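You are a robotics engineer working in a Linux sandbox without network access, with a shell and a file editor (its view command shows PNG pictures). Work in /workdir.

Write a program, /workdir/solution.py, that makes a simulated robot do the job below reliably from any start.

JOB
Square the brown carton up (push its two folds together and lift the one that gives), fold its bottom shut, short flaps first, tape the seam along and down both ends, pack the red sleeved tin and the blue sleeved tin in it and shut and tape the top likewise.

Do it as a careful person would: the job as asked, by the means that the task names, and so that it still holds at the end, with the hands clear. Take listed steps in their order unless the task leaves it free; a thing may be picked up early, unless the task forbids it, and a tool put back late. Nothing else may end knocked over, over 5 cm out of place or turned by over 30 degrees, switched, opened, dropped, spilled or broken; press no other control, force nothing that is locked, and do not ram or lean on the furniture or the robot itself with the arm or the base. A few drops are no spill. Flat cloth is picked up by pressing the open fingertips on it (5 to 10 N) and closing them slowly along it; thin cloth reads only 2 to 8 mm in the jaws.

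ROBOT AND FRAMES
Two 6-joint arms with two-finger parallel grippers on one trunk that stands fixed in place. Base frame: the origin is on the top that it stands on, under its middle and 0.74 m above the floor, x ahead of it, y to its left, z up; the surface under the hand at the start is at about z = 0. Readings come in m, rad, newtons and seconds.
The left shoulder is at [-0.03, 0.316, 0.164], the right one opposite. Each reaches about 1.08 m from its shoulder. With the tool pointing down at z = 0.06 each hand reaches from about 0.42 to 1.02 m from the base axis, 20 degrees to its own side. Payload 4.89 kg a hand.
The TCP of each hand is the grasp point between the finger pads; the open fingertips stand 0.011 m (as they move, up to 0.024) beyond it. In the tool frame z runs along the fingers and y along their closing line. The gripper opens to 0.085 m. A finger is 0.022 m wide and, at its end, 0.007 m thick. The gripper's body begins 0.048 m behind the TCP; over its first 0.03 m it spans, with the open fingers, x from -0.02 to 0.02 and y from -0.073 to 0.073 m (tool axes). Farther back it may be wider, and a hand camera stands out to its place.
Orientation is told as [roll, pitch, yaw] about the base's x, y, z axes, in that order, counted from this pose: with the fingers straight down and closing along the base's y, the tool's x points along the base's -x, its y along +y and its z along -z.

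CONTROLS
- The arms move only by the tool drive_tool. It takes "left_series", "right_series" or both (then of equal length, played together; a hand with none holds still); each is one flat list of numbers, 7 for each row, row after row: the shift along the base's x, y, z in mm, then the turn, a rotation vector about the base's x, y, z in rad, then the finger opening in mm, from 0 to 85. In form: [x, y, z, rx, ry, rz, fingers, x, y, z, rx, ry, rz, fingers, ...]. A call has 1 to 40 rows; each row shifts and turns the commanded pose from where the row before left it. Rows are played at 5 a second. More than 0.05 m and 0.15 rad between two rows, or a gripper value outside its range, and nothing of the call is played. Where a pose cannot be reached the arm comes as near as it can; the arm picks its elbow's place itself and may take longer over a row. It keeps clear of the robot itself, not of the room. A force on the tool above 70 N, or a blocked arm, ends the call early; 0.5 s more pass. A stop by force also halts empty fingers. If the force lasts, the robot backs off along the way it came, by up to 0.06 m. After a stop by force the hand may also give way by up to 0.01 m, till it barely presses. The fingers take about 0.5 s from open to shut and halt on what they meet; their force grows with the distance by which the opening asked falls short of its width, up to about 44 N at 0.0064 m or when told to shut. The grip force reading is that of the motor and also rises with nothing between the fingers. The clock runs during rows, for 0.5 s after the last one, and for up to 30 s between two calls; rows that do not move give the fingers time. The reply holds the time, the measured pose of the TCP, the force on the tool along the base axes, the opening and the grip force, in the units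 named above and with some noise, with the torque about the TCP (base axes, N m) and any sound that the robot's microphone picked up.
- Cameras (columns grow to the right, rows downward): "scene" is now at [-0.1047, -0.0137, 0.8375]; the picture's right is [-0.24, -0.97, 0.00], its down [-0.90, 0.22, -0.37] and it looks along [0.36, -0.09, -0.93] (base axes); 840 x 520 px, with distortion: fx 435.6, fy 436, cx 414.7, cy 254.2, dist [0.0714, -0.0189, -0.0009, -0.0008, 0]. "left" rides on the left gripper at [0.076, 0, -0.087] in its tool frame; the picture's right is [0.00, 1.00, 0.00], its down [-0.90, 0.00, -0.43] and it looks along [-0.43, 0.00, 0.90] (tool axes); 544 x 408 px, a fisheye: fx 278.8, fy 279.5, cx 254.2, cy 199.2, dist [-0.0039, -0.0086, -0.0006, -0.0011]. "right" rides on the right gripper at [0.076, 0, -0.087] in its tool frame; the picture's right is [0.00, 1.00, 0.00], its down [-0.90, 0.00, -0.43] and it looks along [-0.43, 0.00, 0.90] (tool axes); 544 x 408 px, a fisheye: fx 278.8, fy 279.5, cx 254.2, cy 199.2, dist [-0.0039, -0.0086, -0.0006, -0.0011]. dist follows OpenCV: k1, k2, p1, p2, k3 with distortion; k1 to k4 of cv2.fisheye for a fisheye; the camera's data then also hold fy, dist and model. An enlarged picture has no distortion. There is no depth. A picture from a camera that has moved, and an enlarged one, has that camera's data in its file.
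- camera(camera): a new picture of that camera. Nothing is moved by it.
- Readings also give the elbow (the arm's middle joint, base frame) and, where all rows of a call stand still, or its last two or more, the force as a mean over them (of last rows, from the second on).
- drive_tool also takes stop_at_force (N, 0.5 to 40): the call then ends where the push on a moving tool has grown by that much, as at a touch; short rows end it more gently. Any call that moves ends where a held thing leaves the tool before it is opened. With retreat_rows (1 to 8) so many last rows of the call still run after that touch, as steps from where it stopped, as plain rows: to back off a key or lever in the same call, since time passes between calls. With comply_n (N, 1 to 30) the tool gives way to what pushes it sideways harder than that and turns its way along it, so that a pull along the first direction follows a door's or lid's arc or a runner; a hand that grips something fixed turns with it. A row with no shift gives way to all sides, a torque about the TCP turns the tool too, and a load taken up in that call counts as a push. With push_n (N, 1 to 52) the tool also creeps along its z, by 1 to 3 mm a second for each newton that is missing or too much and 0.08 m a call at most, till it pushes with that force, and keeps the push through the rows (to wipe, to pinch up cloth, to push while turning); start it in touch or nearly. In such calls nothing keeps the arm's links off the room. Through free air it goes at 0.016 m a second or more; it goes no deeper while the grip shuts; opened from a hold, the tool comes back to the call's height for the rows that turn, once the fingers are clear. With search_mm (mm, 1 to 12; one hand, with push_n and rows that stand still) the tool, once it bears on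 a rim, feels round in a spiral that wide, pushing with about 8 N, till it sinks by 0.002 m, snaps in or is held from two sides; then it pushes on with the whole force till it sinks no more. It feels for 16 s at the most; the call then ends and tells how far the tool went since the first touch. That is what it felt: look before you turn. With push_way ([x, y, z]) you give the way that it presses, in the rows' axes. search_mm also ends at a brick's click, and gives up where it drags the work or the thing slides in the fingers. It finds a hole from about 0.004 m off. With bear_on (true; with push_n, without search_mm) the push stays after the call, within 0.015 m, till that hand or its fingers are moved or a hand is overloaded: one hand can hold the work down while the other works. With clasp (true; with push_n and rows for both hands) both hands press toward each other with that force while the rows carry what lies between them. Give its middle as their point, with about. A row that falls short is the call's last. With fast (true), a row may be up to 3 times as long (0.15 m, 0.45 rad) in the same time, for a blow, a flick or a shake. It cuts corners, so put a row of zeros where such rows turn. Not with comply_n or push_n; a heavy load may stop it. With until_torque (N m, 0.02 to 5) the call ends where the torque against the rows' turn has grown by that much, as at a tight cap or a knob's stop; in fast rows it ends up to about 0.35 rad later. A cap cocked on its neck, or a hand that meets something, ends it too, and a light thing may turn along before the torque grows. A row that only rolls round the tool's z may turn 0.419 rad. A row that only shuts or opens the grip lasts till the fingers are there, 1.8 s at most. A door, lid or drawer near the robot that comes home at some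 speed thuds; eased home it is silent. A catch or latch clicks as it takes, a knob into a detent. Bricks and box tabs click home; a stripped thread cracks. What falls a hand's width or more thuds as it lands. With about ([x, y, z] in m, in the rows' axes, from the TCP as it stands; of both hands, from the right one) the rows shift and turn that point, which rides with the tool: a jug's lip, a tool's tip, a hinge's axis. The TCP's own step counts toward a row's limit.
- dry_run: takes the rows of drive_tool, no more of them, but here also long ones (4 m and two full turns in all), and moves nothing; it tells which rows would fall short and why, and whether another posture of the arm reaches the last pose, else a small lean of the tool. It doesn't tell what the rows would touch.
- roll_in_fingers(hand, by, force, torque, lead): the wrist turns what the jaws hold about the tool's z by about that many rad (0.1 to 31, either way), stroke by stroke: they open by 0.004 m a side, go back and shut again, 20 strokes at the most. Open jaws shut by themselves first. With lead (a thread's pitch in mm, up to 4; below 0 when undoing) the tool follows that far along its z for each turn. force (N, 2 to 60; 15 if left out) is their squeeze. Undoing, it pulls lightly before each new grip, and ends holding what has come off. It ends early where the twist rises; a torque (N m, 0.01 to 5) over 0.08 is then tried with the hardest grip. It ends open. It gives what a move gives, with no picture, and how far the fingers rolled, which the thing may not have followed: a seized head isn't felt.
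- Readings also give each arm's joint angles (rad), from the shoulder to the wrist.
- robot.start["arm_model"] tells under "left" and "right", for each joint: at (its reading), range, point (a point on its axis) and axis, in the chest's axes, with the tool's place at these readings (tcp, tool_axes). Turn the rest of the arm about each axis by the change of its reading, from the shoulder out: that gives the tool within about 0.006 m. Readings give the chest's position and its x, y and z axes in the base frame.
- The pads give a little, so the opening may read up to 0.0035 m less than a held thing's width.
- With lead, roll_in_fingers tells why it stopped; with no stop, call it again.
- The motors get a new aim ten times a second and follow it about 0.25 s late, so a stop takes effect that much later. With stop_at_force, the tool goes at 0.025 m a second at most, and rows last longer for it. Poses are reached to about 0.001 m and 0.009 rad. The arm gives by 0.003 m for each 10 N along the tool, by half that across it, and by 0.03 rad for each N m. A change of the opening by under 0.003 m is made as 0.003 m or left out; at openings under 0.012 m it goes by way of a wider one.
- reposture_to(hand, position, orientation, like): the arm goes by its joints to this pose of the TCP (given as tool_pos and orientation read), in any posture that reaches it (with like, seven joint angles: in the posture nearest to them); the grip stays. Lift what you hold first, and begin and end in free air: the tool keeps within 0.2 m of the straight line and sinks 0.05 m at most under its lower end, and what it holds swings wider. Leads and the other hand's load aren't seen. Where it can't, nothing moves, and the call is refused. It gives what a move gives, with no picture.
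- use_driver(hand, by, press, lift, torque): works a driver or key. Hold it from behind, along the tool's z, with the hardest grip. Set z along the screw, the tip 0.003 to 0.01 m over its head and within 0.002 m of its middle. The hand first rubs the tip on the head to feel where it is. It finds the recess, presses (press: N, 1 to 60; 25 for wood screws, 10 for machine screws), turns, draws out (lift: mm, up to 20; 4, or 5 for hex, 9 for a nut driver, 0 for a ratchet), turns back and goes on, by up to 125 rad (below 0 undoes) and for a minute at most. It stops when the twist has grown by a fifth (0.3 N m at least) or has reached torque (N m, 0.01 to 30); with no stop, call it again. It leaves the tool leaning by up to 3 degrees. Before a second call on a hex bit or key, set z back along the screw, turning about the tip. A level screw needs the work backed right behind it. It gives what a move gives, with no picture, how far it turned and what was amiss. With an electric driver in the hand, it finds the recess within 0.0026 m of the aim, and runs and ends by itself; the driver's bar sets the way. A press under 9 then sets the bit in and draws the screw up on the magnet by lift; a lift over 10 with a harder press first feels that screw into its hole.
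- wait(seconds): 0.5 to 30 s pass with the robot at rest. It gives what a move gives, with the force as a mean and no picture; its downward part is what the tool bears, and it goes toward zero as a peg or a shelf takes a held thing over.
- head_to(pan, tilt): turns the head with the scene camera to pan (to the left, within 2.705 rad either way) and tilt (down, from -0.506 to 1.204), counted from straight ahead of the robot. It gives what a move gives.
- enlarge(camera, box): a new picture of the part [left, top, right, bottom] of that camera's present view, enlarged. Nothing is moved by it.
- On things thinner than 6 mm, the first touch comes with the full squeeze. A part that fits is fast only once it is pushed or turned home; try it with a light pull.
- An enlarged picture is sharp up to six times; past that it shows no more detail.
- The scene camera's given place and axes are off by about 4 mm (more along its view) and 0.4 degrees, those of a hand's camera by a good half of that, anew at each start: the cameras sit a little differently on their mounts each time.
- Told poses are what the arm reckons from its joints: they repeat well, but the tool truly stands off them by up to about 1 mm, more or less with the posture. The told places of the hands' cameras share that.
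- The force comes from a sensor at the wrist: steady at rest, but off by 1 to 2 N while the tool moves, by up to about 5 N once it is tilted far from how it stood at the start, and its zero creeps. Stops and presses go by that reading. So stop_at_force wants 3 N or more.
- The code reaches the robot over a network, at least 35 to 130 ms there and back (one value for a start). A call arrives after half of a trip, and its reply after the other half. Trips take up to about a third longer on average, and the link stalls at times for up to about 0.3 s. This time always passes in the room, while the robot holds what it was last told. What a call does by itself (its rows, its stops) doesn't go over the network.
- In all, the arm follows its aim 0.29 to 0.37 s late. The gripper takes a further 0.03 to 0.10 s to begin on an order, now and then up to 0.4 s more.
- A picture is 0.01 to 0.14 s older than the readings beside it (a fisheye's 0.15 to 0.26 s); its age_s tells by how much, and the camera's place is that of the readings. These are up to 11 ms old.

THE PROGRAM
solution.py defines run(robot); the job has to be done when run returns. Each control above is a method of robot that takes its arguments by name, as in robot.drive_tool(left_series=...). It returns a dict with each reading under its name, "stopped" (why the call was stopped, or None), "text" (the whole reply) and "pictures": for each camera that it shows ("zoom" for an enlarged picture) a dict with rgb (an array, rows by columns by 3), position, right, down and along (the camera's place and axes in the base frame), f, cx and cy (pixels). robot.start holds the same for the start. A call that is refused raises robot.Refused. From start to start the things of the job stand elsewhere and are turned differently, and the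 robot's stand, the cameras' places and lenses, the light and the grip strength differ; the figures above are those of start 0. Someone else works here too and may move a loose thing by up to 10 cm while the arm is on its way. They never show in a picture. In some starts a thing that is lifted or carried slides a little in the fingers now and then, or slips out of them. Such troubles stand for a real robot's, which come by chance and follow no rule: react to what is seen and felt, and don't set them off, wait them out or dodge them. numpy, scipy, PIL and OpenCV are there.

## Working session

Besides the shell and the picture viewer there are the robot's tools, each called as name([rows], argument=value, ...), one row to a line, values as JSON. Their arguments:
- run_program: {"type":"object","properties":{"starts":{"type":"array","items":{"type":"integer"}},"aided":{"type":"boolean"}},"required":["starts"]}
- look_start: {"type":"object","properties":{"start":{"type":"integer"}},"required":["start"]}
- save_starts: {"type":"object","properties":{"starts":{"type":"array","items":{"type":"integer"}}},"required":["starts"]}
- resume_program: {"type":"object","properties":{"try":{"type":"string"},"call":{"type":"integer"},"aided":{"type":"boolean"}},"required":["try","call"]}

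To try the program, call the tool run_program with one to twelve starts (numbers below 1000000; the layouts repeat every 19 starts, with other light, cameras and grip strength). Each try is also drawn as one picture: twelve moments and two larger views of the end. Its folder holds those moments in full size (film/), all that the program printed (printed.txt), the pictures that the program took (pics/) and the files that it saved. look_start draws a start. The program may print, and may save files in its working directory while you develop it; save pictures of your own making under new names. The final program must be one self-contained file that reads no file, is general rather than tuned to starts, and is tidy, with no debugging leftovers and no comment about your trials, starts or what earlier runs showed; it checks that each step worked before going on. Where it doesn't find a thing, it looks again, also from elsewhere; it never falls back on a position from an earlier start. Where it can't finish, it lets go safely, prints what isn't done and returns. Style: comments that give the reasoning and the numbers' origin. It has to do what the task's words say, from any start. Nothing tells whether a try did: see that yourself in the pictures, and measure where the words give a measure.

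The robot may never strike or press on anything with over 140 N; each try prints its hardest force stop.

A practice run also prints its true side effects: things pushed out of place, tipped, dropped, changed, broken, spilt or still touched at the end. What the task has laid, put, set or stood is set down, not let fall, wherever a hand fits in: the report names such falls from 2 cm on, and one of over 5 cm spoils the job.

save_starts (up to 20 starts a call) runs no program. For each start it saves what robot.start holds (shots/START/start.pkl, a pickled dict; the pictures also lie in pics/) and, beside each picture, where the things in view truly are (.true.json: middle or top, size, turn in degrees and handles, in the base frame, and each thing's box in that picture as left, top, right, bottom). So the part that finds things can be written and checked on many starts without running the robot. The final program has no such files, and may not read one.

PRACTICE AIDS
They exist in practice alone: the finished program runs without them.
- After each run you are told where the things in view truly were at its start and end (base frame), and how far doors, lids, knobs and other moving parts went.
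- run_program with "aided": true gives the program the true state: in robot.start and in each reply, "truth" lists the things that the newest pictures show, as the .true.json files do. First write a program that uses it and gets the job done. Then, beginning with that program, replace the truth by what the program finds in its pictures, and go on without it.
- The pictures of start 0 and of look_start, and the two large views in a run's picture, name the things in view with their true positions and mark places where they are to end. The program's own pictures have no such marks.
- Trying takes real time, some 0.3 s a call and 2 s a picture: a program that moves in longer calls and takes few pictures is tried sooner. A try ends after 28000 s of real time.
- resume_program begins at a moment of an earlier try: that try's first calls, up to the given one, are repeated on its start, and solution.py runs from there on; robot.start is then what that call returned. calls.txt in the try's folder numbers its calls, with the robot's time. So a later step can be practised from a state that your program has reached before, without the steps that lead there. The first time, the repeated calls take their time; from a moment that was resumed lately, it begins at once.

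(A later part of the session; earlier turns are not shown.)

View /workdir/runs/022_start1/pics/069_zoom.png

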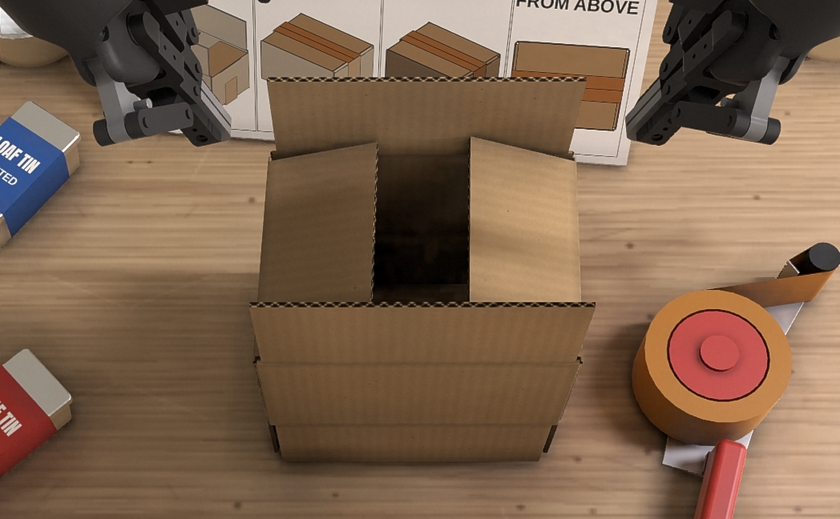

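```bash
cd /workdir; python3 dev/mont.py 002 2 700 zoom; cp v/a.png v/m0.png; python3 dev/mont.py 003 2 700 zoom; cp v/a.png v/m1.png
```

```text
/workdir/runs/002_start1 6
/workdir/runs/003_start10 4
```

View /workdir/v/m0.png

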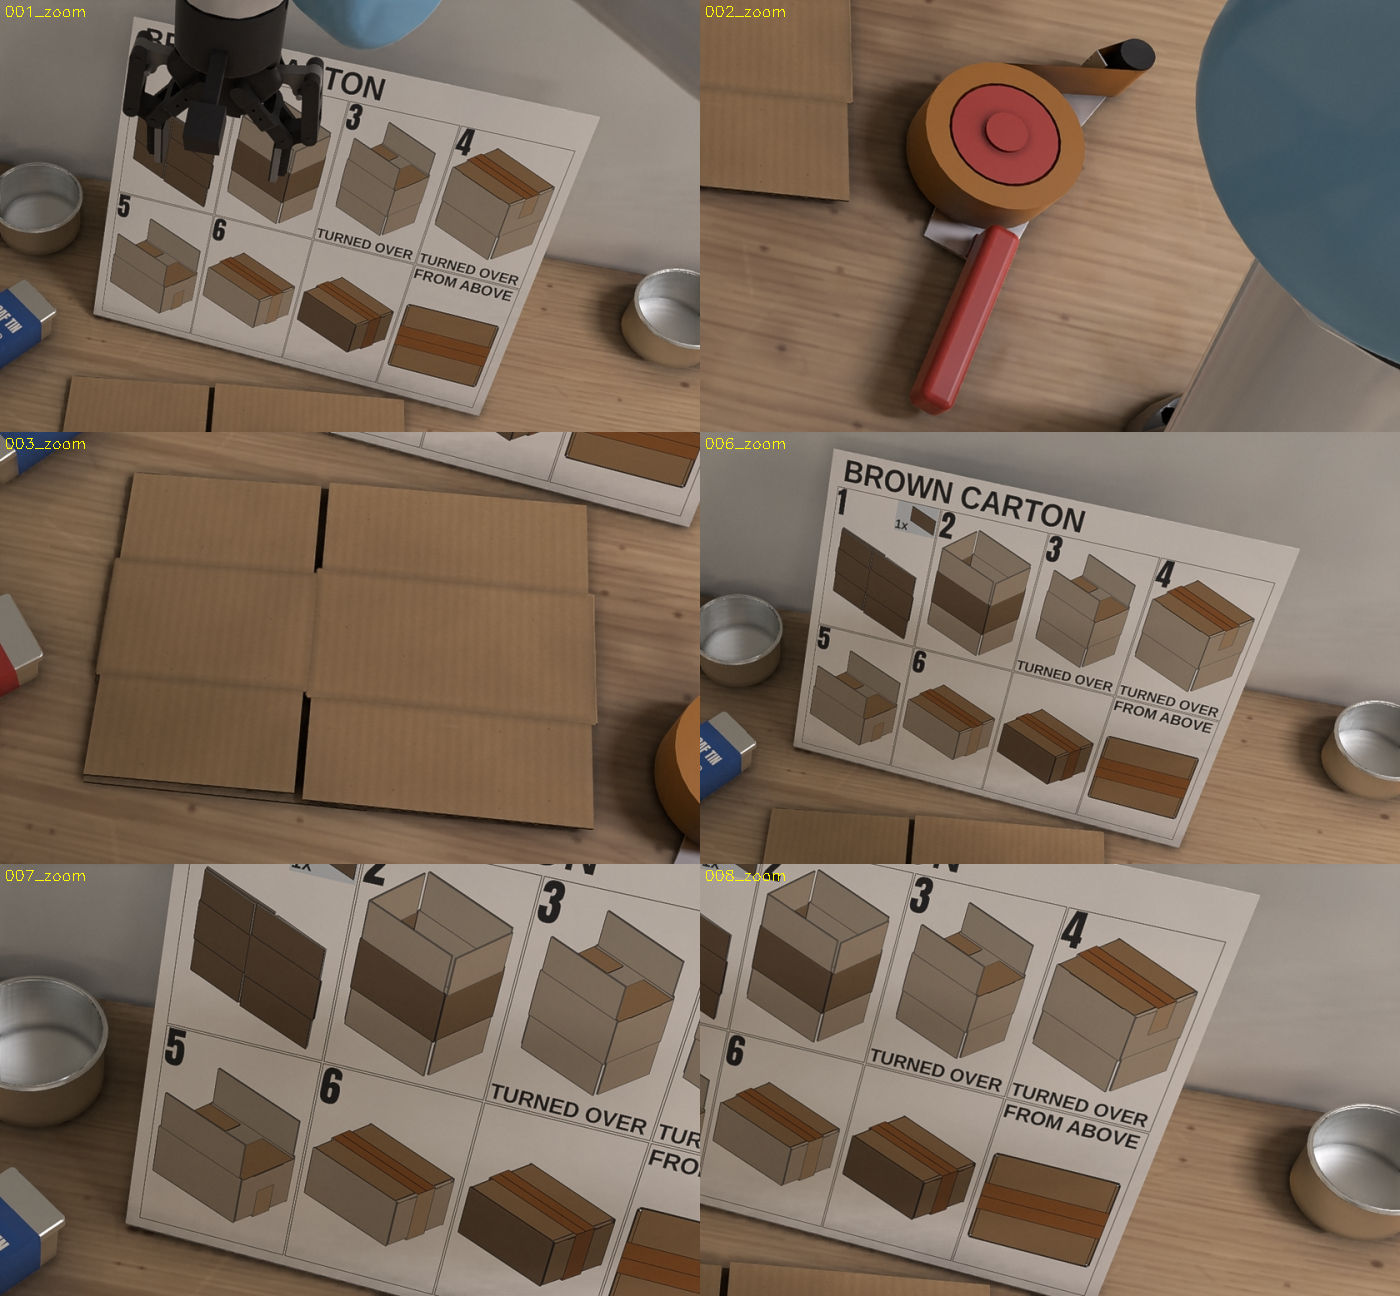

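```bash
cd /workdir; cat > /tmp/s1.py <<'E'
import sys; sys.path.insert(0,'dev'); from xlib import *
import itertools
def path(c,s,top):
    P=[]
    for z,ph in((top-0.055,5),(top,5)): P.append((c-s*0.1165+Z*z,ph))
    for a,ph in((-0.1,15),(-0.04,20),(0.04,25),(0.1,35)): P.append((c+s*a+Z*(top+0.0125),ph))
    for z,ph in((top,48),(top-0.055,48)): P.append((c+s*0.1165+Z*z,ph))
    return P
box={'leaf':leafbox(0.45,-0.1,0.5),'wall':(T([0.82,0,0.5]),np.array([0.1,2,1]))}
for h in('right','left'):
  for g in range(-180,180,30):
    s=np.array([np.cos(rad(g)),np.sin(rad(g)),0]); out=[]
    for beta in(0,25,45,90):
        best=(-9,)
        for cam,flip,cx,cy in itertools.product((1,-1),(1,-1),(0.24,0.28,0.31),(-0.12,-0.06,0.0)):
            c=np.array([cx,cy,0]); w=(9,)
            for top in(0.1815,0.114):
                for p,ph in path(c,s,top):
                    q=ik(h,gunpose(p,s,rad(ph))@grasp(beta,cam,-0.06 if beta<60 else -0.115),flip); k=clear(h,q,op=0.025)
                    if k[0]>-0.1: k=min(k,room(h,q,box,0.025))
                    w=min(w,k)
                    if w[0]<best[0]: break
                if w[0]<best[0]: break
            if w[0]>best[0]: best=w+(cam,flip,cx,cy)
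        out.append('b%d %s'%(beta,','.join(map(str,best)) if best[0]>-0.02 else '-'))
    print(h,g,' | '.join(out))
E
time python3 /tmp/s1.py
```

```text
right -180 b0 - | b25 0.004,links-post,1,-1,0.31,0.0 | b45 0.019,w2-upper,-1,1,0.28,-0.06 | b90 0.029,block-post,1,1,0.24,-0.12
right -150 b0 - | b25 - | b45 - | b90 0.025,w3-fore,-1,1,0.24,-0.12
right -120 b0 - | b25 - | b45 - | b90 -
right -90 b0 0.01,camera-fore,-1,1,0.24,-0.12 | b25 0.046,w3-fore,-1,1,0.24,-0.06 | b45 0.049,w3-fore,-1,1,0.31,-0.12 | b90 0.049,w3-fore,1,1,0.31,-0.12
right -60 b0 - | b25 - | b45 0.018,w2-leaf,-1,1,0.24,-0.12 | b90 0.05,w3-fore,1,1,0.24,-0.12
right -30 b0 - | b25 - | b45 -0.012,w3-leaf,1,1,0.24,-0.12 | b90 0.001,links-leaf,1,1,0.24,-0.12
right 0 b0 - | b25 -0.015,w2-leaf,1,1,0.24,-0.12 | b45 -0.015,links-leaf,1,1,0.24,-0.12 | b90 -
right 30 b0 - | b25 0.002,links-fore,1,1,0.28,-0.12 | b45 0.024,links-fore,1,1,0.24,-0.12 | b90 -
right 60 b0 - | b25 0.005,block-fore,1,1,0.31,-0.12 | b45 0.026,w3-fore,1,1,0.28,-0.12 | b90 -
right 90 b0 -0.005,w3-shoulder,-1,-1,0.31,-0.12 | b25 0.001,links-fore,1,1,0.28,-0.06 | b45 0.019,w3-fore,1,1,0.24,-0.06 | b90 -
right 120 b0 - | b25 - | b45 0.008,w2-post,1,1,0.31,0.0 | b90 0.044,w3-fore,1,1,0.24,-0.12
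right 150 b0 0.008,links-post,-1,-1,0.31,-0.12 | b25 -0.005,links-post,1,-1,0.31,-0.12 | b45 -0.019,w3-post,1,1,0.31,-0.12 | b90 0.028,w2-post,1,1,0.31,0.0
left -180 b0 - | b25 - | b45 0.032,block-fore,1,1,0.28,-0.06 | b90 -
left -150 b0 -0.009,links-fore,-1,1,0.24,0.0 | b25 -0.012,elbow-post,-1,1,0.31,0.0 | b45 0.006,elbow-post,-1,1,0.31,0.0 | b90 0.033,w2-post,1,1,0.31,0.0
left -120 b0 - | b25 - | b45 - | b90 -
left -90 b0 - | b25 - | b45 - | b90 -
left -60 b0 - | b25 - | b45 - | b90 -
left -30 b0 - | b25 - | b45 -0.012,w3-leaf,1,1,0.24,-0.06 | b90 -
left 0 b0 -0.003,links-leaf,-1,-1,0.24,-0.12 | b25 -0.014,w2-leaf,1,1,0.24,-0.12 | b45 -0.015,links-leaf,1,1,0.24,-0.12 | b90 -
left 30 b0 0.03,w3-post,-1,-1,0.24,0.0 | b25 0.04,w3-fore,1,1,0.24,0.0 | b45 0.038,links-leaf,1,1,0.24,-0.06 | b90 0.003,links-leaf,1,1,0.24,-0.12
left 60 b0 0.004,camera-fore,-1,-1,0.31,-0.12 | b25 0.027,w3-post,1,-1,0.31,-0.06 | b45 0.042,w3-fore,1,1,0.31,0.0 | b90 0.048,w3-fore,1,1,0.24,0.0
left 90 b0 - | b25 0.002,w2-shoulder,1,1,0.28,-0.12 | b45 - | b90 0.047,w3-fore,1,1,0.31,0.0
left 120 b0 - | b25 -0.019,block-fore,1,1,0.28,0.0 | b45 0.004,block-fore,1,1,0.31,-0.06 | b90 0.035,links-shoulder,1,1,0.31,-0.12
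left 150 b0 - | b25 - | b45 - | b90 0.019,block-fore,1,1,0.31,0.0
real	0m16.287s
user	0m16.233s
sys	0m0.072s
```

```bash
cd /workdir; dev/mk.sh <<'E'
def run(robot):
    b=Bot(robot); A=np.array; c=A([0.28,-0.028,0.1775])
    def F(h,a,r=0.055):
        n=X if h=='left' else -X; e=Y if h=='left' else -Y; a=rad(a); Rm=frame(unit(lean(-e,rad(28))+0.12*n),e)
        nf=n*np.cos(a)-Z*np.sin(a); p=c-n*0.075+(Z*np.cos(a)+n*np.sin(a))*r-nf*0.004+e*0.018
        return at(p,Rm,sup(Rm,0,nf))
    def arc(a0,a1,st=0.008):
        As=np.linspace(a0,a1,int(abs(a1-a0)/10)+2)
        b.go(left=[F('left',a) for a in As],right=[F('right',a) for a in As],step=st)
    b.go(left=[T(Z*0.05)@F('left',-12),F('left',-12)],right=[T(Z*0.05)@F('right',-12),F('right',-12)],gl=0,gr=0)
    for a0,a1 in((-12,30),(30,60),(60,85),(85,90),(90,94)):
        arc(a0,a1); b.wait(); b.rep('f%d'%a1); b.cam(); b.carton()
    b.zoom(c,0.15)
    for w in(0,30,90):
        for k in range(w//30): b.wait(30); b.rep('hold')
        arc(94,25); b.cam(); b.carton('after %d'%w)
        if w==90: b.wait(30); b.cam(); b.carton('30 s later'); b.zoom(c,0.15)
        arc(25,94)
E
python3 dev/mock.py 1 "[0.41,-0.47,2.05,1.73,1.25,-1.14]" "[0.22,-0.59,2.09,1.58,1.23,-1.34]"
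```

```text
mock done 12 calls; q {'left': [0.685, -0.218, 2.332, 2.529, 1.281, -0.858], 'right': [0.406, -0.257, 2.267, 2.094, 1.075, -1.11]}
```

resume_program(try="022_start1", call=55, aided=true)

```text
start 1: the program ran to its end; ended at 277 s after 34 calls; force stops 10, the hardest at 93 N; side effects: order carton back bottom is still touched; order carton front bottom is still touched; picture: runs/023_start1/film.png
truly, at the start (base frame, m): brown carton middle [0.305, 0.1, 0.002], turned -83.0 degrees; red sleeved tin middle [0.218, 0.287, 0.021], turned -137.0 degrees; brown carton inside top [0.261, 0.095, 0.079], turned -83.0 degrees; blue sleeved tin middle [0.439, 0.297, 0.021], turned -126.0 degrees; leaflet middle [0.578, -0.007, 0.133], turned -95.0 degrees; flat strap middle [0.418, 0.75, 0.015], turned -90.0 degrees; flat strap middle [0.466, 0.75, 0.015], turned -90.0 degrees; brown carton left top flap middle [0.386, 0.135, 0.008], turned to 0.0 degrees (shut 90.0, open 0.0); brown carton front top flap middle [0.393, 0.111, 0.002], turned to 0.0 degrees (shut 90.0, open 0.0); brown carton back top flap middle [0.411, -0.038, 0.011], turned to 0.0 degrees (shut 90.0, open 0.0); leaflet middle [0.597, 0.75, 0.133], turned -90.0 degrees; brown carton left wall middle [0.302, 0.125, 0.008], turned to 2.0 degrees (shut 90.0, open 0.0); brown carton back wall middle [0.323, -0.049, 0.011], turned to 178.0 degrees (shut 90.0, open 0.0); tack pin middle [0.324, 0.495, 0.025], turned -90.0 degrees; tack pin middle [0.281, 0.495, 0.025], turned -90.0 degrees; tack pin middle [0.238, 0.495, 0.025], turned -90.0 degrees
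truly, at the end (base frame, m): brown carton middle [0.205, -0.02, 0.126], turned -97.0 degrees; red sleeved tin middle [0.218, 0.287, 0.021], turned -137.0 degrees; brown carton inside top [0.281, -0.03, 0.171], turned -97.0 degrees; blue sleeved tin middle [0.439, 0.297, 0.021], turned -126.0 degrees; brown carton front bottom flap middle [0.213, -0.021, 0.215], turned to 11.1 degrees (shut 90.0, open 0.0); brown carton back bottom flap middle [0.35, -0.038, 0.215], turned to 11.1 degrees (shut 90.0, open 0.0); brown carton left bottom flap middle [0.29, 0.035, 0.183], turned to 75.8 degrees (shut 90.0, open 0.0); brown carton right bottom flap middle [0.273, -0.094, 0.183], turned to 75.8 degrees (shut 90.0, open 0.0); brown carton back wall middle [0.358, -0.039, 0.127], turned to 90.1 degrees (shut 90.0, open 0.0); brown carton left wall middle [0.294, 0.071, 0.127], turned to 89.9 degrees (shut 90.0, open 0.0); brown carton right wall middle [0.269, -0.131, 0.127], turned to 89.9 degrees (shut 90.0, open 0.0); brown carton front top flap middle [0.205, -0.02, 0.038], turned to -0.1 degrees (shut 90.0, open 0.0); brown carton back top flap middle [0.357, -0.039, 0.038], turned to 1.2 degrees (shut 90.0, open 0.0); brown carton left top flap middle [0.294, 0.071, 0.042], turned to -0.0 degrees (shut 90.0, open 0.0); brown carton right top flap middle [0.269, -0.131, 0.042], turned to -0.0 degrees (shut 90.0, open 0.0); leaflet middle [0.578, -0.007, 0.133], turned -95.0 degrees
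truly, parts that move: brown carton left top flap turns from 90 (shut) to 0 (open) degrees: 0 at the start, 0 to 0 on the way, -0 at the end; brown carton front top flap turns from 90 (shut) to 0 (open) degrees: 0 at the start, -2.3 to 0.5 on the way, -0.1 at the end; brown carton back top flap turns from 90 (shut) to 0 (open) degrees: 0 at the start, 0 to 2.4 on the way, 1.2 at the end; brown carton left wall turns from 90 (shut) to 0 (open) degrees: 2 at the start, 2 to 90.8 on the way, 89.9 at the end; brown carton back wall turns from 90 (shut) to 0 (open) degrees: 178 at the start, 89.2 to 178 on the way, 90.1 at the end; brown carton right wall turns from 90 (shut) to 0 (open) degrees: 90.8 at the start, 87.8 to 90.8 on the way, 89.9 at the end; brown carton right top flap turns from 90 (shut) to 0 (open) degrees: -0 at the start, -0 to -0 on the way, -0 at the end; brown carton right bottom flap turns from 90 (shut) to 0 (open) degrees: -0 at the start, -0 to 122.2 on the way, 75.8 at the end
f30 t=103 |l p[202,-6,257] F[-61.6,15.6,12.2] M[-0.02,0.48,0.21] w0.0 |r p[359,-53,258] F[59.7,-18.5,-1.2] M[-0.35,-0.72,0.15] w0.0
 bb=9 bt=0 bw=90 fb=9 ft=-1 lb=72 lt=-0 lw=90 rb=72 rt=-0 rw=90 [[0.204, -0.023, 0.127], -95.0, 90]
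f60 t=105 |l p[201,-6,258] F[-5.8,3.0,-0.9] M[-0.16,-0.05,0.05] w0.0 |r p[360,-54,258] F[5.7,-1.8,-1.0] M[-0.07,0.04,0.05] w0.0 {stops so far: 1,the hardest at 92 N}
 bb=9 bt=1 bw=90 fb=9 ft=-1 lb=72 lt=-0 lw=90 rb=72 rt=-0 rw=90 [[0.205, -0.023, 0.127], -96.0, 90]
f85 t=108 |l p[202,-5,257] F[-5.6,3.2,-1.3] M[-0.23,-0.09,0.06] w0.0 |r p[360,-55,258] F[5.0,-1.7,-0.2] M[-0.12,0.0,0.01] w0.0 {stops so far: 2,the hardest at 92 N}
 bb=9 bt=2 bw=90 fb=9 ft=-1 lb=73 lt=-0 lw=90 rb=73 rt=-0 rw=90 [[0.205, -0.023, 0.127], -96.0, 90]
f90 t=110 |l p[204,-5,257] F[-5.6,3.1,-0.9] M[-0.22,-0.02,0.04] w0.0 |r p[360,-56,258] F[6.1,-0.8,-1.3] M[-0.15,0.11,0.05] w0.0 {stops so far: 3,the hardest at 92 N}
 bb=9 bt=2 bw=90 fb=9 ft=-2 lb=73 lt=-0 lw=90 rb=73 rt=-0 rw=90 [[0.206, -0.022, 0.127], -96.0, 90]
f94 t=113 |l p[204,-5,257] F[-6.1,3.9,-0.1] M[-0.23,-0.09,0.07] w0.0 |r p[360,-56,258] F[6.7,-1.6,-0.7] M[-0.08,0.18,0.08] w0.0 {stops so far: 4,the hardest at 92 N}
 bb=9 bt=2 bw=90 fb=9 ft=-2 lb=73 lt=-0 lw=90 rb=73 rt=-0 rw=90 [[0.206, -0.022, 0.127], -97.0, 90]
after 0 bb=10 bt=2 bw=90 fb=10 ft=-2 lb=74 lt=-0 lw=90 rb=74 rt=-0 rw=90 [[0.207, -0.022, 0.127], -97.0, 90]
hold t=148 |l p[203,-5,257] F[-5.1,3.0,0.7] M[-0.19,-0.03,0.04] w0.0 |r p[359,-54,258] F[5.7,-1.5,-0.7] M[-0.04,0.1,0.11] w0.0 {stops so far: 6,the hardest at 92 N}
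after 30 bb=10 bt=2 bw=90 fb=10 ft=-0 lb=74 lt=-0 lw=90 rb=74 rt=-0 rw=90 [[0.206, -0.021, 0.127], -97.0, 90]
hold t=181 |l p[203,-4,257] F[-5.0,2.4,-0.2] M[-0.15,-0.03,0.03] w0.0 |r p[358,-54,257] F[5.4,-2.1,-1.1] M[0.07,0.06,0.07] w0.0 {stops so far: 8,the hardest at 93 N}
hold t=212 |l p[203,-4,257] F[-4.9,1.8,0.0] M[-0.1,-0.05,0.04] w0.0 |r p[358,-54,258] F[5.3,-2.0,-0.8] M[0.08,0.08,0.06] w0.0 {stops so far: 8,the hardest at 93 N}
hold t=243 |l p[203,-5,257] F[-4.9,1.5,-0.1] M[-0.1,-0.06,0.05] w0.0 |r p[358,-54,258] F[5.0,-1.7,-0.4] M[0.09,0.06,0.06] w0.0 {stops so far: 8,the hardest at 93 N}
after 90 bb=11 bt=2 bw=90 fb=11 ft=-0 lb=75 lt=-0 lw=90 rb=75 rt=-0 rw=90 [[0.206, -0.02, 0.127], -97.0, 90]
30 s later bb=11 bt=2 bw=90 fb=11 ft=-0 lb=75 lt=-0 lw=90 rb=75 rt=-0 rw=90 [[0.206, -0.02, 0.126], -97.0, 90]
```

```bash
cd /workdir; python3 dev/mont.py last 1 840 zoom 0:1
```

```text
/workdir/runs/023_start1 1
```

View /workdir/v/a.png

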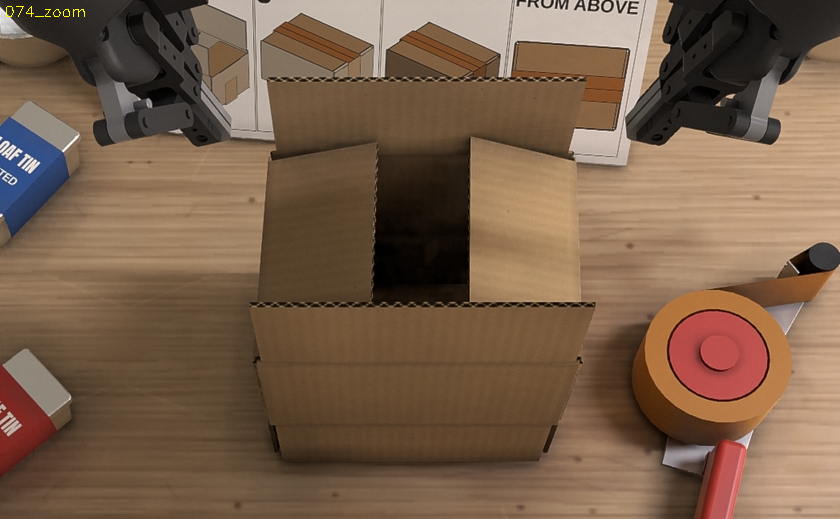

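```bash
cd /workdir; dev/mk.sh <<'E'
def run(robot):
    b=Bot(robot); A=np.array; c=A([0.28,-0.028,0.1775])
    def S(h,a,r=0.055,ln=20):
        n=Y if h=='right' else -Y; a=rad(a); Rm=frame(lean(n,rad(ln)),-n)
        nf=n*np.cos(a)-Z*np.sin(a); p=A([0.28,-0.028,0.172])-n*0.1+(Z*np.cos(a)+n*np.sin(a))*r-nf*0.004
        return at(p,Rm,sup(Rm,0,nf))
    def F(h,a,r=0.055):
        n=X if h=='left' else -X; e=Y if h=='left' else -Y; a=rad(a); Rm=frame(unit(lean(-e,rad(28))+0.12*n),e)
        nf=n*np.cos(a)-Z*np.sin(a); p=c-n*0.075+(Z*np.cos(a)+n*np.sin(a))*r-nf*0.004+e*0.012
        return at(p,Rm,sup(Rm,0,nf))
    def arc(F,a0,a1,st=0.008,**k):
        As=np.linspace(a0,a1,int(abs(a1-a0)/10)+2)
        return b.go(left=[F('left',a) for a in As],right=[F('right',a) for a in As],step=st,**k)
    b.go(left=S('left',55),right=S('right',55),gl=0,gr=0)
    for a0,a1 in((55,125),(125,133),(133,140)):
        arc(S,a0,a1,stop_at_force=15); b.wait(); b.rep('s%d'%a1); b.cam(); b.carton()
    b.wait(8); b.rep('s'); arc(S,140,60); b.cam(); b.carton()
    b.go(left=b.by('left',Z*0.1),right=b.by('right',Z*0.1))
    b.go(left=[T(Z*0.05)@F('left',-12),F('left',-12)],right=[T(Z*0.05)@F('right',-12),F('right',-12)],gl=0,gr=0)
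    for a0,a1 in((-12,30),(30,60),(60,85),(85,90),(90,94)):
        r=arc(F,a0,a1,stop_at_force=15); b.wait(); b.rep('f%d'%a1); b.cam(); b.carton()
        if r['stopped']: break
    b.zoom(c,0.15)
    if a1<90: return
    for w in(0,30,90):
        for k in range(w//30): b.wait(30); b.rep('hold')
        arc(F,94,25); b.cam(); b.carton('after %d'%w)
        if w==90: b.wait(30); b.cam(); b.carton('30 s later'); b.zoom(c,0.15)
        arc(F,25,94)
E
python3 dev/mock.py 1 "[0.41,-0.47,2.05,1.73,1.25,-1.14]" "[0.22,-0.59,2.09,1.58,1.23,-1.34]"
```

```text
mock done 18 calls; q {'left': [0.699, -0.202, 2.321, 2.538, 1.287, -0.845], 'right': [0.421, -0.244, 2.26, 2.109, 1.077, -1.093]}!! line 21 left (-0.003, 'fingers-Ofingers', 6) [ 0.7  -0.22  2.31  2.51  1.29 -0.84]
!! line 21 right (-0.004, 'fingers-Ofingers', 7) [ 0.42 -0.25  2.24  2.08  1.08 -1.09]
!! line 21 left (-0.004, 'fingers-Ofingers', 0) [ 0.7  -0.21  2.31  2.53  1.29 -0.84]
!! line 21 right (-0.004, 'fingers-Ofingers', 0) [ 0.42 -0.25  2.25  2.1   1.08 -1.09]
!! line 21 left (-0.004, 'fingers-Ofingers', 0) [ 0.7  -0.2   2.32  2.54  1.29 -0.84]
!! line 21 right (-0.004, 'fingers-Ofingers', 0) [ 0.42 -0.24  2.26  2.11  1.08 -1.09]
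!! line 27 left (-0.004, 'fingers-Ofingers', 0) [ 0.8  -0.33  2.27  2.39  1.33 -0.75]
!! line 27 right (-0.004, 'fingers-Ofingers', 0) [ 0.37 -0.2   2.08  1.95  1.07 -1.15]
!! line 29 left (-0.003, 'fingers-Ofingers', 12) [ 0.7  -0.2   2.32  2.54  1.29 -0.84]
!! line 29 right (-0.004, 'fingers-Ofingers', 13) [ 0.42 -0.24  2.26  2.11  1.08 -1.09]
!! line 27 left (-0.004, 'fingers-Ofingers', 0) [ 0.8  -0.33  2.27  2.39  1.33 -0.75]
!! line 27 right (-0.004, 'fingers-Ofingers', 0) [ 0.37 -0.2   2.08  1.95  1.07 -1.15]
!! line 29 left (-0.003, 'fingers-Ofingers', 12) [ 0.7  -0.2   2.32  2.54  1.29 -0.84]
!! line 29 right (-0.004, 'fingers-Ofingers', 13) [ 0.42 -0.24  2.26  2.11  1.08 -1.09]
!! line 27 left (-0.004, 'fingers-Ofingers', 0) [ 0.8  -0.33  2.27  2.39  1.33 -0.75]
!! line 27 right (-0.004, 'fingers-Ofingers', 0) [ 0.37 -0.2   2.08  1.95  1.07 -1.15]
!! line 29 left (-0.003, 'fingers-Ofingers', 12) [ 0.7  -0.2   2.32  2.54  1.29 -0.84]
!! line 29 right (-0.004, 'fingers-Ofingers', 13) [ 0.42 -0.24  2.26  2.11  1.08 -1.09]
```

resume_program(try="022_start1", call=55, aided=true)

```text
start 1: the program ran to its end; ended at 133 s after 23 calls; force stops 0; side effects: order carton back bottom is still touched; order carton front bottom is still touched; picture: runs/024_start1/film.png
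truly, at the start (base frame, m): brown carton middle [0.305, 0.1, 0.002], turned -83.0 degrees; red sleeved tin middle [0.218, 0.287, 0.021], turned -137.0 degrees; brown carton inside top [0.261, 0.095, 0.079], turned -83.0 degrees; blue sleeved tin middle [0.439, 0.297, 0.021], turned -126.0 degrees; leaflet middle [0.578, -0.007, 0.133], turned -95.0 degrees; flat strap middle [0.418, 0.75, 0.015], turned -90.0 degrees; flat strap middle [0.466, 0.75, 0.015], turned -90.0 degrees; brown carton left top flap middle [0.386, 0.135, 0.008], turned to 0.0 degrees (shut 90.0, open 0.0); brown carton front top flap middle [0.393, 0.111, 0.002], turned to 0.0 degrees (shut 90.0, open 0.0); brown carton back top flap middle [0.411, -0.038, 0.011], turned to 0.0 degrees (shut 90.0, open 0.0); leaflet middle [0.597, 0.75, 0.133], turned -90.0 degrees; brown carton left wall middle [0.302, 0.125, 0.008], turned to 2.0 degrees (shut 90.0, open 0.0); brown carton back wall middle [0.323, -0.049, 0.011], turned to 178.0 degrees (shut 90.0, open 0.0); tack pin middle [0.324, 0.495, 0.025], turned -90.0 degrees; tack pin middle [0.281, 0.495, 0.025], turned -90.0 degrees; tack pin middle [0.238, 0.495, 0.025], turned -90.0 degrees
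truly, at the end (base frame, m): brown carton middle [0.204, -0.026, 0.127], turned -93.0 degrees; red sleeved tin middle [0.218, 0.287, 0.021], turned -137.0 degrees; brown carton inside top [0.281, -0.029, 0.171], turned -93.0 degrees; blue sleeved tin middle [0.439, 0.297, 0.021], turned -126.0 degrees; brown carton back bottom flap middle [0.34, -0.032, 0.211], turned to 27.9 degrees (shut 90.0, open 0.0); brown carton front bottom flap middle [0.222, -0.026, 0.211], turned to 28.0 degrees (shut 90.0, open 0.0); brown carton left bottom flap middle [0.285, 0.035, 0.177], turned to 84.6 degrees (shut 90.0, open 0.0); brown carton right bottom flap middle [0.278, -0.093, 0.177], turned to 84.6 degrees (shut 90.0, open 0.0); brown carton back wall middle [0.358, -0.033, 0.127], turned to 89.8 degrees (shut 90.0, open 0.0); brown carton left wall middle [0.286, 0.073, 0.127], turned to 90.2 degrees (shut 90.0, open 0.0); brown carton right wall middle [0.276, -0.131, 0.127], turned to 90.2 degrees (shut 90.0, open 0.0); brown carton front top flap middle [0.205, -0.026, 0.038], turned to 0.8 degrees (shut 90.0, open 0.0); brown carton back top flap middle [0.358, -0.033, 0.038], turned to 0.4 degrees (shut 90.0, open 0.0); brown carton left top flap middle [0.286, 0.073, 0.042], turned to -0.0 degrees (shut 90.0, open 0.0); brown carton right top flap middle [0.276, -0.131, 0.042], turned to -0.0 degrees (shut 90.0, open 0.0); leaflet middle [0.578, -0.007, 0.133], turned -95.0 degrees
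truly, parts that move: brown carton left top flap turns from 90 (shut) to 0 (open) degrees: 0 at the start, 0 to 0 on the way, -0 at the end; brown carton front top flap turns from 90 (shut) to 0 (open) degrees: 0 at the start, 0 to 0.8 on the way, 0.8 at the end; brown carton back top flap turns from 90 (shut) to 0 (open) degrees: 0 at the start, 0 to 0.4 on the way, 0.4 at the end; brown carton left wall turns from 90 (shut) to 0 (open) degrees: 2 at the start, 2 to 90.2 on the way, 90.2 at the end; brown carton back wall turns from 90 (shut) to 0 (open) degrees: 178 at the start, 89.8 to 178 on the way, 89.8 at the end; brown carton left bottom flap turns from 90 (shut) to 0 (open) degrees: 71.5 at the start, 71.5 to 136.2 on the way, 84.6 at the end; brown carton right bottom flap turns from 90 (shut) to 0 (open) degrees: 71.2 at the start, 71.2 to 135.7 on the way, 84.6 at the end; brown carton back bottom flap turns from 90 (shut) to 0 (open) degrees: 0 at the start, 0 to 27.9 on the way, 27.9 at the end
s125 t=104 |l p[281,23,171] F[-0.5,-1.2,0.5] M[-0.16,-0.13,0.03] w0.0 |r p[280,-78,171] F[0.5,2.3,1.7] M[-0.1,0.11,0.03] w0.0
 bb=0 bt=0 bw=92 fb=0 ft=0 lb=121 lt=-0 lw=88 rb=121 rt=-0 rw=88 [[0.203, -0.026, 0.126], -90.0, 90]
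s133 t=106 |l p[280,27,164] F[-0.5,-1.6,0.2] M[-0.23,-0.2,0.05] w0.0 |r p[280,-82,164] F[0.7,3.0,1.0] M[-0.05,0.12,0.02] w0.0
 bb=0 bt=0 bw=92 fb=0 ft=0 lb=130 lt=-0 lw=88 rb=129 rt=-0 rw=88 [[0.203, -0.026, 0.126], -90.0, 90]
s140 t=109 |l p[280,32,159] F[0.9,-1.1,0.6] M[-0.27,0.02,-0.03] w0.0 |r p[280,-87,159] F[0.5,2.8,0.5] M[-0.02,0.11,0.03] w0.0
 bb=0 bt=0 bw=92 fb=0 ft=0 lb=136 lt=-0 lw=88 rb=136 rt=-0 rw=88 [[0.203, -0.026, 0.126], -90.0, 90]
s t=117 |l p[280,32,159] F[0.6,-0.8,0.6] M[-0.28,0.02,-0.02] w0.0 |r p[280,-87,159] F[0.8,2.4,0.7] M[0.01,0.13,0.04] w0.0
 bb=0 bt=0 bw=92 fb=0 ft=0 lb=82 lt=-0 lw=88 rb=82 rt=-0 rw=88 [[0.203, -0.026, 0.127], -90.0, 90]
f30 t=130 |l p[217,-14,252] F[-9.2,2.1,-1.1] M[-0.05,0.05,0.06] w0.0 |r p[344,-42,253] F[9.6,-2.0,-0.5] M[-0.08,0.02,0.07] w0.0
 bb=25 bt=0 bw=90 fb=25 ft=0 lb=83 lt=-0 lw=90 rb=83 rt=-0 rw=90 [[0.204, -0.026, 0.127], -92.0, 90]
f60 t=133 |l p[220,-14,251] F[-2.7,0.7,-0.7] M[-0.21,-0.01,-0.03] w0.0 |r p[341,-42,251] F[3.0,0.7,-0.2] M[-0.07,-0.01,0.01] w0.0
 bb=28 bt=0 bw=90 fb=28 ft=1 lb=85 lt=-0 lw=90 rb=85 rt=-0 rw=90 [[0.204, -0.026, 0.127], -93.0, 90]
```

```bash
cd /workdir; python3 - <<'E'
s=open('solution.py').read()
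a=s.index("    for a0,a1 in((55,125)"); e=s.index("    b.go(left=b.by('left',Z*0.1)")
s=s[:a]+"""    for w in(2,30,60):
        arc(S,55,143); b.wait(); b.rep('s'); b.cam(); b.carton()
        for k in range(max(1,w//30)): b.wait(min(w,30))
        arc(S,143,55); b.cam(); b.carton('after %d'%w)
"""+s[e:]
s=s.replace("r=arc(F,a0,a1,stop_at_force=15)","r=arc(F,a0,a1,stop_at_force=25)")
s=s.replace("b.wait(30); b.rep('hold')","b.wait(30)")
open('solution.py','w').write(s)
E
python3 dev/mock.py 1 "[0.41,-0.47,2.05,1.73,1.25,-1.14]" "[0.22,-0.59,2.09,1.58,1.23,-1.34]" 2>&1 | grep -v Ofing
```

```text
mock done 20 calls; q {'left': [0.699, -0.202, 2.321, 2.538, 1.287, -0.845], 'right': [0.421, -0.244, 2.26, 2.109, 1.077, -1.093]}
```

resume_program(try="022_start1", call=55, aided=true)

```text
start 1: the program ran to its end; ended at 423 s after 55 calls; force stops 0; side effects: order carton back bottom is still touched; order carton front bottom is still touched; picture: runs/025_start1/film.png
truly, at the start (base frame, m): brown carton middle [0.305, 0.1, 0.002], turned -83.0 degrees; red sleeved tin middle [0.218, 0.287, 0.021], turned -137.0 degrees; brown carton inside top [0.261, 0.095, 0.079], turned -83.0 degrees; blue sleeved tin middle [0.439, 0.297, 0.021], turned -126.0 degrees; leaflet middle [0.578, -0.007, 0.133], turned -95.0 degrees; flat strap middle [0.418, 0.75, 0.015], turned -90.0 degrees; flat strap middle [0.466, 0.75, 0.015], turned -90.0 degrees; brown carton left top flap middle [0.386, 0.135, 0.008], turned to 0.0 degrees (shut 90.0, open 0.0); brown carton front top flap middle [0.393, 0.111, 0.002], turned to 0.0 degrees (shut 90.0, open 0.0); brown carton back top flap middle [0.411, -0.038, 0.011], turned to 0.0 degrees (shut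 90.0, open 0.0); leaflet middle [0.597, 0.75, 0.133], turned -90.0 degrees; brown carton left wall middle [0.302, 0.125, 0.008], turned to 2.0 degrees (shut 90.0, open 0.0); brown carton back wall middle [0.323, -0.049, 0.011], turned to 178.0 degrees (shut 90.0, open 0.0); tack pin middle [0.324, 0.495, 0.025], turned -90.0 degrees; tack pin middle [0.281, 0.495, 0.025], turned -90.0 degrees; tack pin middle [0.238, 0.495, 0.025], turned -90.0 degrees
truly, at the end (base frame, m): brown carton middle [0.205, -0.024, 0.126], turned -93.0 degrees; red sleeved tin middle [0.218, 0.287, 0.021], turned -137.0 degrees; brown carton inside top [0.281, -0.029, 0.171], turned -93.0 degrees; blue sleeved tin middle [0.439, 0.297, 0.021], turned -126.0 degrees; brown carton front bottom flap middle [0.243, -0.026, 0.178], turned to 88.2 degrees (shut 90.0, open 0.0); brown carton back bottom flap middle [0.32, -0.032, 0.178], turned to 88.3 degrees (shut 90.0, open 0.0); brown carton left bottom flap middle [0.285, 0.035, 0.174], turned to 89.6 degrees (shut 90.0, open 0.0); brown carton right bottom flap middle [0.278, -0.092, 0.174], turned to 89.6 degrees (shut 90.0, open 0.0); brown carton back wall middle [0.358, -0.034, 0.126], turned to 90.3 degrees (shut 90.0, open 0.0); brown carton left wall middle [0.288, 0.073, 0.126], turned to 89.7 degrees (shut 90.0, open 0.0); brown carton right wall middle [0.275, -0.131, 0.126], turned to 89.7 degrees (shut 90.0, open 0.0); brown carton front top flap middle [0.205, -0.024, 0.038], turned to 0.6 degrees (shut 90.0, open 0.0); brown carton back top flap middle [0.358, -0.034, 0.038], turned to 0.5 degrees (shut 90.0, open 0.0); brown carton left top flap middle [0.288, 0.073, 0.042], turned to -0.0 degrees (shut 90.0, open 0.0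); brown carton right top flap middle [0.275, -0.131, 0.042], turned to -0.0 degrees (shut 90.0, open 0.0); red tape gun middle [0.229, -0.25, 0.029], turned -18.0 degrees
truly, parts that move: brown carton left top flap turns from 90 (shut) to 0 (open) degrees: 0 at the start, 0 to 0 on the way, -0 at the end; brown carton front top flap turns from 90 (shut) to 0 (open) degrees: 0 at the start, 0 to 0.6 on the way, 0.6 at the end; brown carton back top flap turns from 90 (shut) to 0 (open) degrees: 0 at the start, 0 to 0.7 on the way, 0.5 at the end; brown carton left wall turns from 90 (shut) to 0 (open) degrees: 2 at the start, 2 to 90.5 on the way, 89.7 at the end; brown carton back wall turns from 90 (shut) to 0 (open) degrees: 178 at the start, 89.5 to 178 on the way, 90.3 at the end; brown carton left bottom flap turns from 90 (shut) to 0 (open) degrees: 71.5 at the start, 71.5 to 139 on the way, 89.6 at the end; brown carton right bottom flap turns from 90 (shut) to 0 (open) degrees: 71.2 at the start, 71.2 to 138.9 on the way, 89.6 at the end; brown carton back bottom flap turns from 90 (shut) to 0 (open) degrees: 0 at the start, 0 to 88.8 on the way, 88.3 at the end
.02,-0.02] w0.0 |r p[280,-89,157] F[0.5,2.3,1.8] M[-0.03,0.08,0.04] w0.0
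 bb=0 bt=0 bw=92 fb=0 ft=0 lb=138 lt=-0 lw=88 rb=139 rt=-0 rw=88 [[0.203, -0.025, 0.126], -90.0, 90]
after 2 bb=0 bt=0 bw=92 fb=0 ft=0 lb=82 lt=-0 lw=88 rb=82 rt=-0 rw=88 [[0.203, -0.025, 0.127], -90.0, 90]
s t=118 |l p[281,34,157] F[0.0,-1.4,0.5] M[-0.19,-0.06,0.0] w0.0 |r p[280,-88,157] F[0.1,3.2,1.1] M[-0.09,0.03,0.01] w0.0
 bb=0 bt=0 bw=92 fb=0 ft=0 lb=139 lt=-0 lw=88 rb=139 rt=-0 rw=88 [[0.203, -0.025, 0.126], -90.0, 90]
after 30 bb=0 bt=0 bw=92 fb=0 ft=0 lb=84 lt=-0 lw=88 rb=84 rt=-0 rw=88 [[0.203, -0.025, 0.127], -90.0, 90]
s t=160 |l p[280,34,158] F[-0.6,-1.4,0.9] M[-0.12,-0.07,0.01] w0.0 |r p[281,-89,157] F[1.3,2.8,0.1] M[-0.06,0.08,0.03] w0.0
 bb=0 bt=0 bw=93 fb=0 ft=0 lb=139 lt=-0 lw=87 rb=139 rt=-0 rw=87 [[0.203, -0.025, 0.126], -89.0, 90]
after 60 bb=0 bt=0 bw=93 fb=0 ft=0 lb=84 lt=-0 lw=87 rb=84 rt=-0 rw=87 [[0.202, -0.025, 0.127], -89.0, 90]
f30 t=234 |l p[218,-14,253] F[-6.7,2.1,-1.4] M[-0.17,-0.01,0.04] w0.0 |r p[343,-41,253] F[6.3,-1.0,-1.3] M[-0.03,-0.05,0.05] w0.0
 bb=26 bt=0 bw=90 fb=25 ft=0 lb=85 lt=-0 lw=90 rb=85 rt=-0 rw=90 [[0.204, -0.024, 0.127], -94.0, 90]
f60 t=237 |l p[240,-15,236] F[-3.9,-1.2,3.5] M[-0.07,-0.11,0.05] w0.0 |r p[321,-41,236] F[4.5,0.7,4.4] M[-0.04,0.13,0.09] w0.0
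 bb=53 bt=0 bw=90 fb=52 ft=0 lb=87 lt=-0 lw=90 rb=87 rt=-0 rw=90 [[0.204, -0.024, 0.126], -93.0, 90]
f85 t=241 |l p[263,-15,215] F[-3.9,0.8,2.1] M[-0.21,-0.09,0.03] w0.0 |r p[299,-41,215] F[4.0,-0.2,3.0] M[0.0,0.07,0.07] w0.0
 bb=80 bt=1 bw=90 fb=80 ft=0 lb=89 lt=-0 lw=90 rb=89 rt=-0 rw=90 [[0.205, -0.024, 0.126], -93.0, 90]
f90 t=243 |l p[264,-15,210] F[-1.7,1.0,2.5] M[-0.19,0.05,-0.01] w0.0 |r p[298,-41,210] F[3.5,0.6,3.3] M[-0.09,0.08,0.05] w0.0
 bb=85 bt=1 bw=90 fb=85 ft=0 lb=89 lt=-0 lw=90 rb=89 rt=-0 rw=90 [[0.205, -0.024, 0.126], -93.0, 90]
f94 t=246 |l p[264,-15,207] F[-0.5,0.7,2.7] M[-0.13,-0.1,0.02] w0.0 |r p[298,-41,207] F[0.4,0.1,3.0] M[0.03,0.1,0.04] w0.0
 bb=88 bt=1 bw=90 fb=88 ft=0 lb=90 lt=-0 lw=90 rb=90 rt=-0 rw=90 [[0.205, -0.024, 0.126], -93.0, 90]
after 0 bb=50 bt=1 bw=90 fb=49 ft=0 lb=87 lt=-0 lw=90 rb=87 rt=-0 rw=90 [[0.205, -0.024, 0.127], -93.0, 90]
after 30 bb=52 bw=90 fb=52 ft=0 lb=87 lt=-0 lw=90 rb=87 rt=-0 rw=90 [[0.205, -0.024, 0.127], -93.0, 90]
after 90 bb=52 bw=90 fb=52 ft=0 lb=87 lt=-0 lw=90 rb=87 rt=-0 rw=90 [[0.205, -0.024, 0.127], -93.0, 90]
30 s later bb=52 bw=90 fb=52 ft=0 lb=87 lt=-0 lw=90 rb=87 rt=-0 rw=90 [[0.205, -0.024, 0.127], -93.0, 90]
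```

```bash
cd /workdir
cat > /tmp/s2.py <<'E'
import sys,json,glob; sys.path.insert(0,'dev'); from xlib import *
guns={}
for k in range(19):
    for c in('scene','left','right'):
        for t in json.load(open(f'shots/{k}/pics/000_{c}.true.json'))['things']:
            if t['name']=='red tape gun': guns[k]=(t['centre'],t['yaw'])
print(guns)
for k,(c,yaw) in sorted(guns.items()):
    G=T([c[0],c[1],0],rot(Z,rad(yaw))); out=[]
    for cam in(1,-1):
        for flip in(1,-1):
            ok=[b for b in range(-40,55,5) if clear('right',ik('right',G@grasp(b,cam,-0.06),flip),op=0.05)[0]>-0.003]
            out.append('c%d f%d %s'%(cam,flip,(ok[0],ok[-1]) if ok else '-'))
    print(k,c[:2],yaw,' | '.join(out))
E
python3 /tmp/s2.py
```

```text
{0: ([0.21, -0.597, 0.029], -13.0), 2: ([0.268, -0.961, 0.029], 17.0), 3: ([0.3, -0.508, 0.029], -11.0), 4: ([0.258, -0.601, 0.029], 30.0), 5: ([0.229, -0.578, 0.029], -5.0), 6: ([0.193, -0.611, 0.029], 26.0), 7: ([0.236, -0.634, 0.029], 24.0), 11: ([0.207, -0.613, 0.029], -4.0), 13: ([0.189, -0.587, 0.029], -9.0), 14: ([0.216, -0.574, 0.029], -10.0), 17: ([0.284, -0.555, 0.029], 15.0), 18: ([0.249, -0.548, 0.029], 2.0)}
0 [0.21, -0.597] -13.0 c1 f1 (-40, -15) | c1 f-1 (-40, 0) | c-1 f1 (-40, -15) | c-1 f-1 (-40, 0)
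2 [0.268, -0.961] 17.0 c1 f1 (-40, 50) | c1 f-1 (-40, 50) | c-1 f1 (-40, 50) | c-1 f-1 (-40, 50)
3 [0.3, -0.508] -11.0 c1 f1 (-40, -10) | c1 f-1 (-40, 0) | c-1 f1 (-40, -10) | c-1 f-1 (-40, 0)
4 [0.258, -0.601] 30.0 c1 f1 (-40, 50) | c1 f-1 (-40, 50) | c-1 f1 (-40, 50) | c-1 f-1 (-40, 50)
5 [0.229, -0.578] -5.0 c1 f1 (-40, -15) | c1 f-1 (-40, 0) | c-1 f1 (-40, -15) | c-1 f-1 (-40, 0)
6 [0.193, -0.611] 26.0 c1 f1 (-40, 50) | c1 f-1 (-40, 50) | c-1 f1 (-40, 50) | c-1 f-1 (-40, 50)
7 [0.236, -0.634] 24.0 c1 f1 (-40, 50) | c1 f-1 (-40, 50) | c-1 f1 (-40, 50) | c-1 f-1 (-40, 50)
11 [0.207, -0.613] -4.0 c1 f1 (-40, -10) | c1 f-1 (-40, 15) | c-1 f1 (-40, -10) | c-1 f-1 (-40, 15)
13 [0.189, -0.587] -9.0 c1 f1 (-40, -25) | c1 f-1 (-40, -5) | c-1 f1 (-40, -25) | c-1 f-1 (-40, -5)
14 [0.216, -0.574] -10.0 c1 f1 (-40, -20) | c1 f-1 (-40, -5) | c-1 f1 (-40, -20) | c-1 f-1 (-40, -5)
17 [0.284, -0.555] 15.0 c1 f1 (-40, -5) | c1 f-1 (-40, 20) | c-1 f1 (-40, -5) | c-1 f-1 (-40, 20)
18 [0.249, -0.548] 2.0 c1 f1 (-40, -15) | c1 f-1 (-40, 0) | c-1 f1 (-40, -15) | c-1 f-1 (-40, 0)
```

```bash
cd /workdir; dev/mk.sh <<'E'
def run(robot):
    b=Bot(robot); A=np.array; c=A([0.281,-0.029,0.1775])
    def F(h,a,r=0.055):
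        n=X if h=='left' else -X; e=Y if h=='left' else -Y; a=rad(a); Rm=frame(unit(lean(-e,rad(28))+0.12*n),e)
        nf=n*np.cos(a)-Z*np.sin(a); p=c-n*0.075+(Z*np.cos(a)+n*np.sin(a))*r-nf*0.004+e*0.012
        return at(p,Rm,sup(Rm,0,nf))
    As=range(90,29,-10)
    b.go(left=[F('left',a) for a in As],right=[F('right',a) for a in As],step=0.015)
    b.go(left=[b.by('left',Z*0.05),T([0.33,0.3,0.3],down(0))],right=b.by('right',Z*0.05))
    G=T([0.229,-0.25,0],rot(Z,rad(-18))); g=grasp(-25,1,-0.06)
    b.go(right=[T([0.33,-0.25,0.25],down(0)),T(Z*0.1)@G@g,G@g@T([0,0,-0.04])],gr=55); b.go(right=T(Z*0.002)@G@g,step=0.01); b.go(gr=0,n=4); b.rep('g',['right'])
    P=T([0.33,-0.36,0],rot(Z,rad(110)))
    b.go(right=[T(Z*0.04)@G@g,T(Z*0.04)@P@g],step=0.02); b.rep('moved',['right']); b.go(right=T(Z*0.002)@P@g,step=0.006); b.go(gr=55,n=4)
    b.go(right=P@g@T([0,0,-0.08])); b.cam(); t=b.truth['red tape gun']; print(t)
    P=T(t['centre'][:2]+[0],rot(Z,rad(t['yaw']))); g=grasp(40,-1,-0.06)
    b.rep_to('right',T(Z*0.06)@P@g@T([0,0,-0.06]),1)
    b.go(right=P@g@T([0,0,-0.04])); b.go(right=P@g,step=0.01); b.go(gr=0,n=4); b.rep('g',['right']); b.cam()
    b.go(right=[T(Z*0.04)@P@g,T(Z*0.25)@P@g],step=0.02); b.rep('lift',['right']); b.cam(); print(b.truth['red tape gun'])
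    s=rot(Z,rad(-3))@-Y; c=A([0.281,-0.029,0])
    W=lambda a,z,ph: gunpose(c+s*a+Z*z,s,rad(ph))@g
    b.go(right=W(-0.07,0.27,25)); b.wait(); b.rep('over',['right']); b.zoom(c+Z*0.25,0.2); print(b.truth['red tape gun'])
E
python3 dev/mock.py 1 "[0.699, -0.202, 2.321, 2.538, 1.287, -0.845]" "[0.421, -0.244, 2.26, 2.109, 1.077, -1.093]" 2>&1 | tail
```

```text
!! line 11 right (-0.003, 'links-shoulder', 31) [ 0.   -0.5   2.63  1.72  1.44 -2.85]
!! line 13 right (-0.5, 'limit5', 4) [-0.11 -0.18  2.67  2.69  1.96  1.08]
Traceback (most recent call last):
  File "/workdir/dev/mock.py", line 40, in <module>
    with contextlib.redirect_stdout(io.StringIO()): m.run(M)
                                                    ~~~~~^^^
  File "/workdir/solution.py", line 236, in run
    b.go(right=P@g@T([0,0,-0.08])); b.cam(); t=b.truth['red tape gun']; print(t)
                                               ~~~~~~~^^^^^^^^^^^^^^^^
KeyError: 'red tape gun'
```

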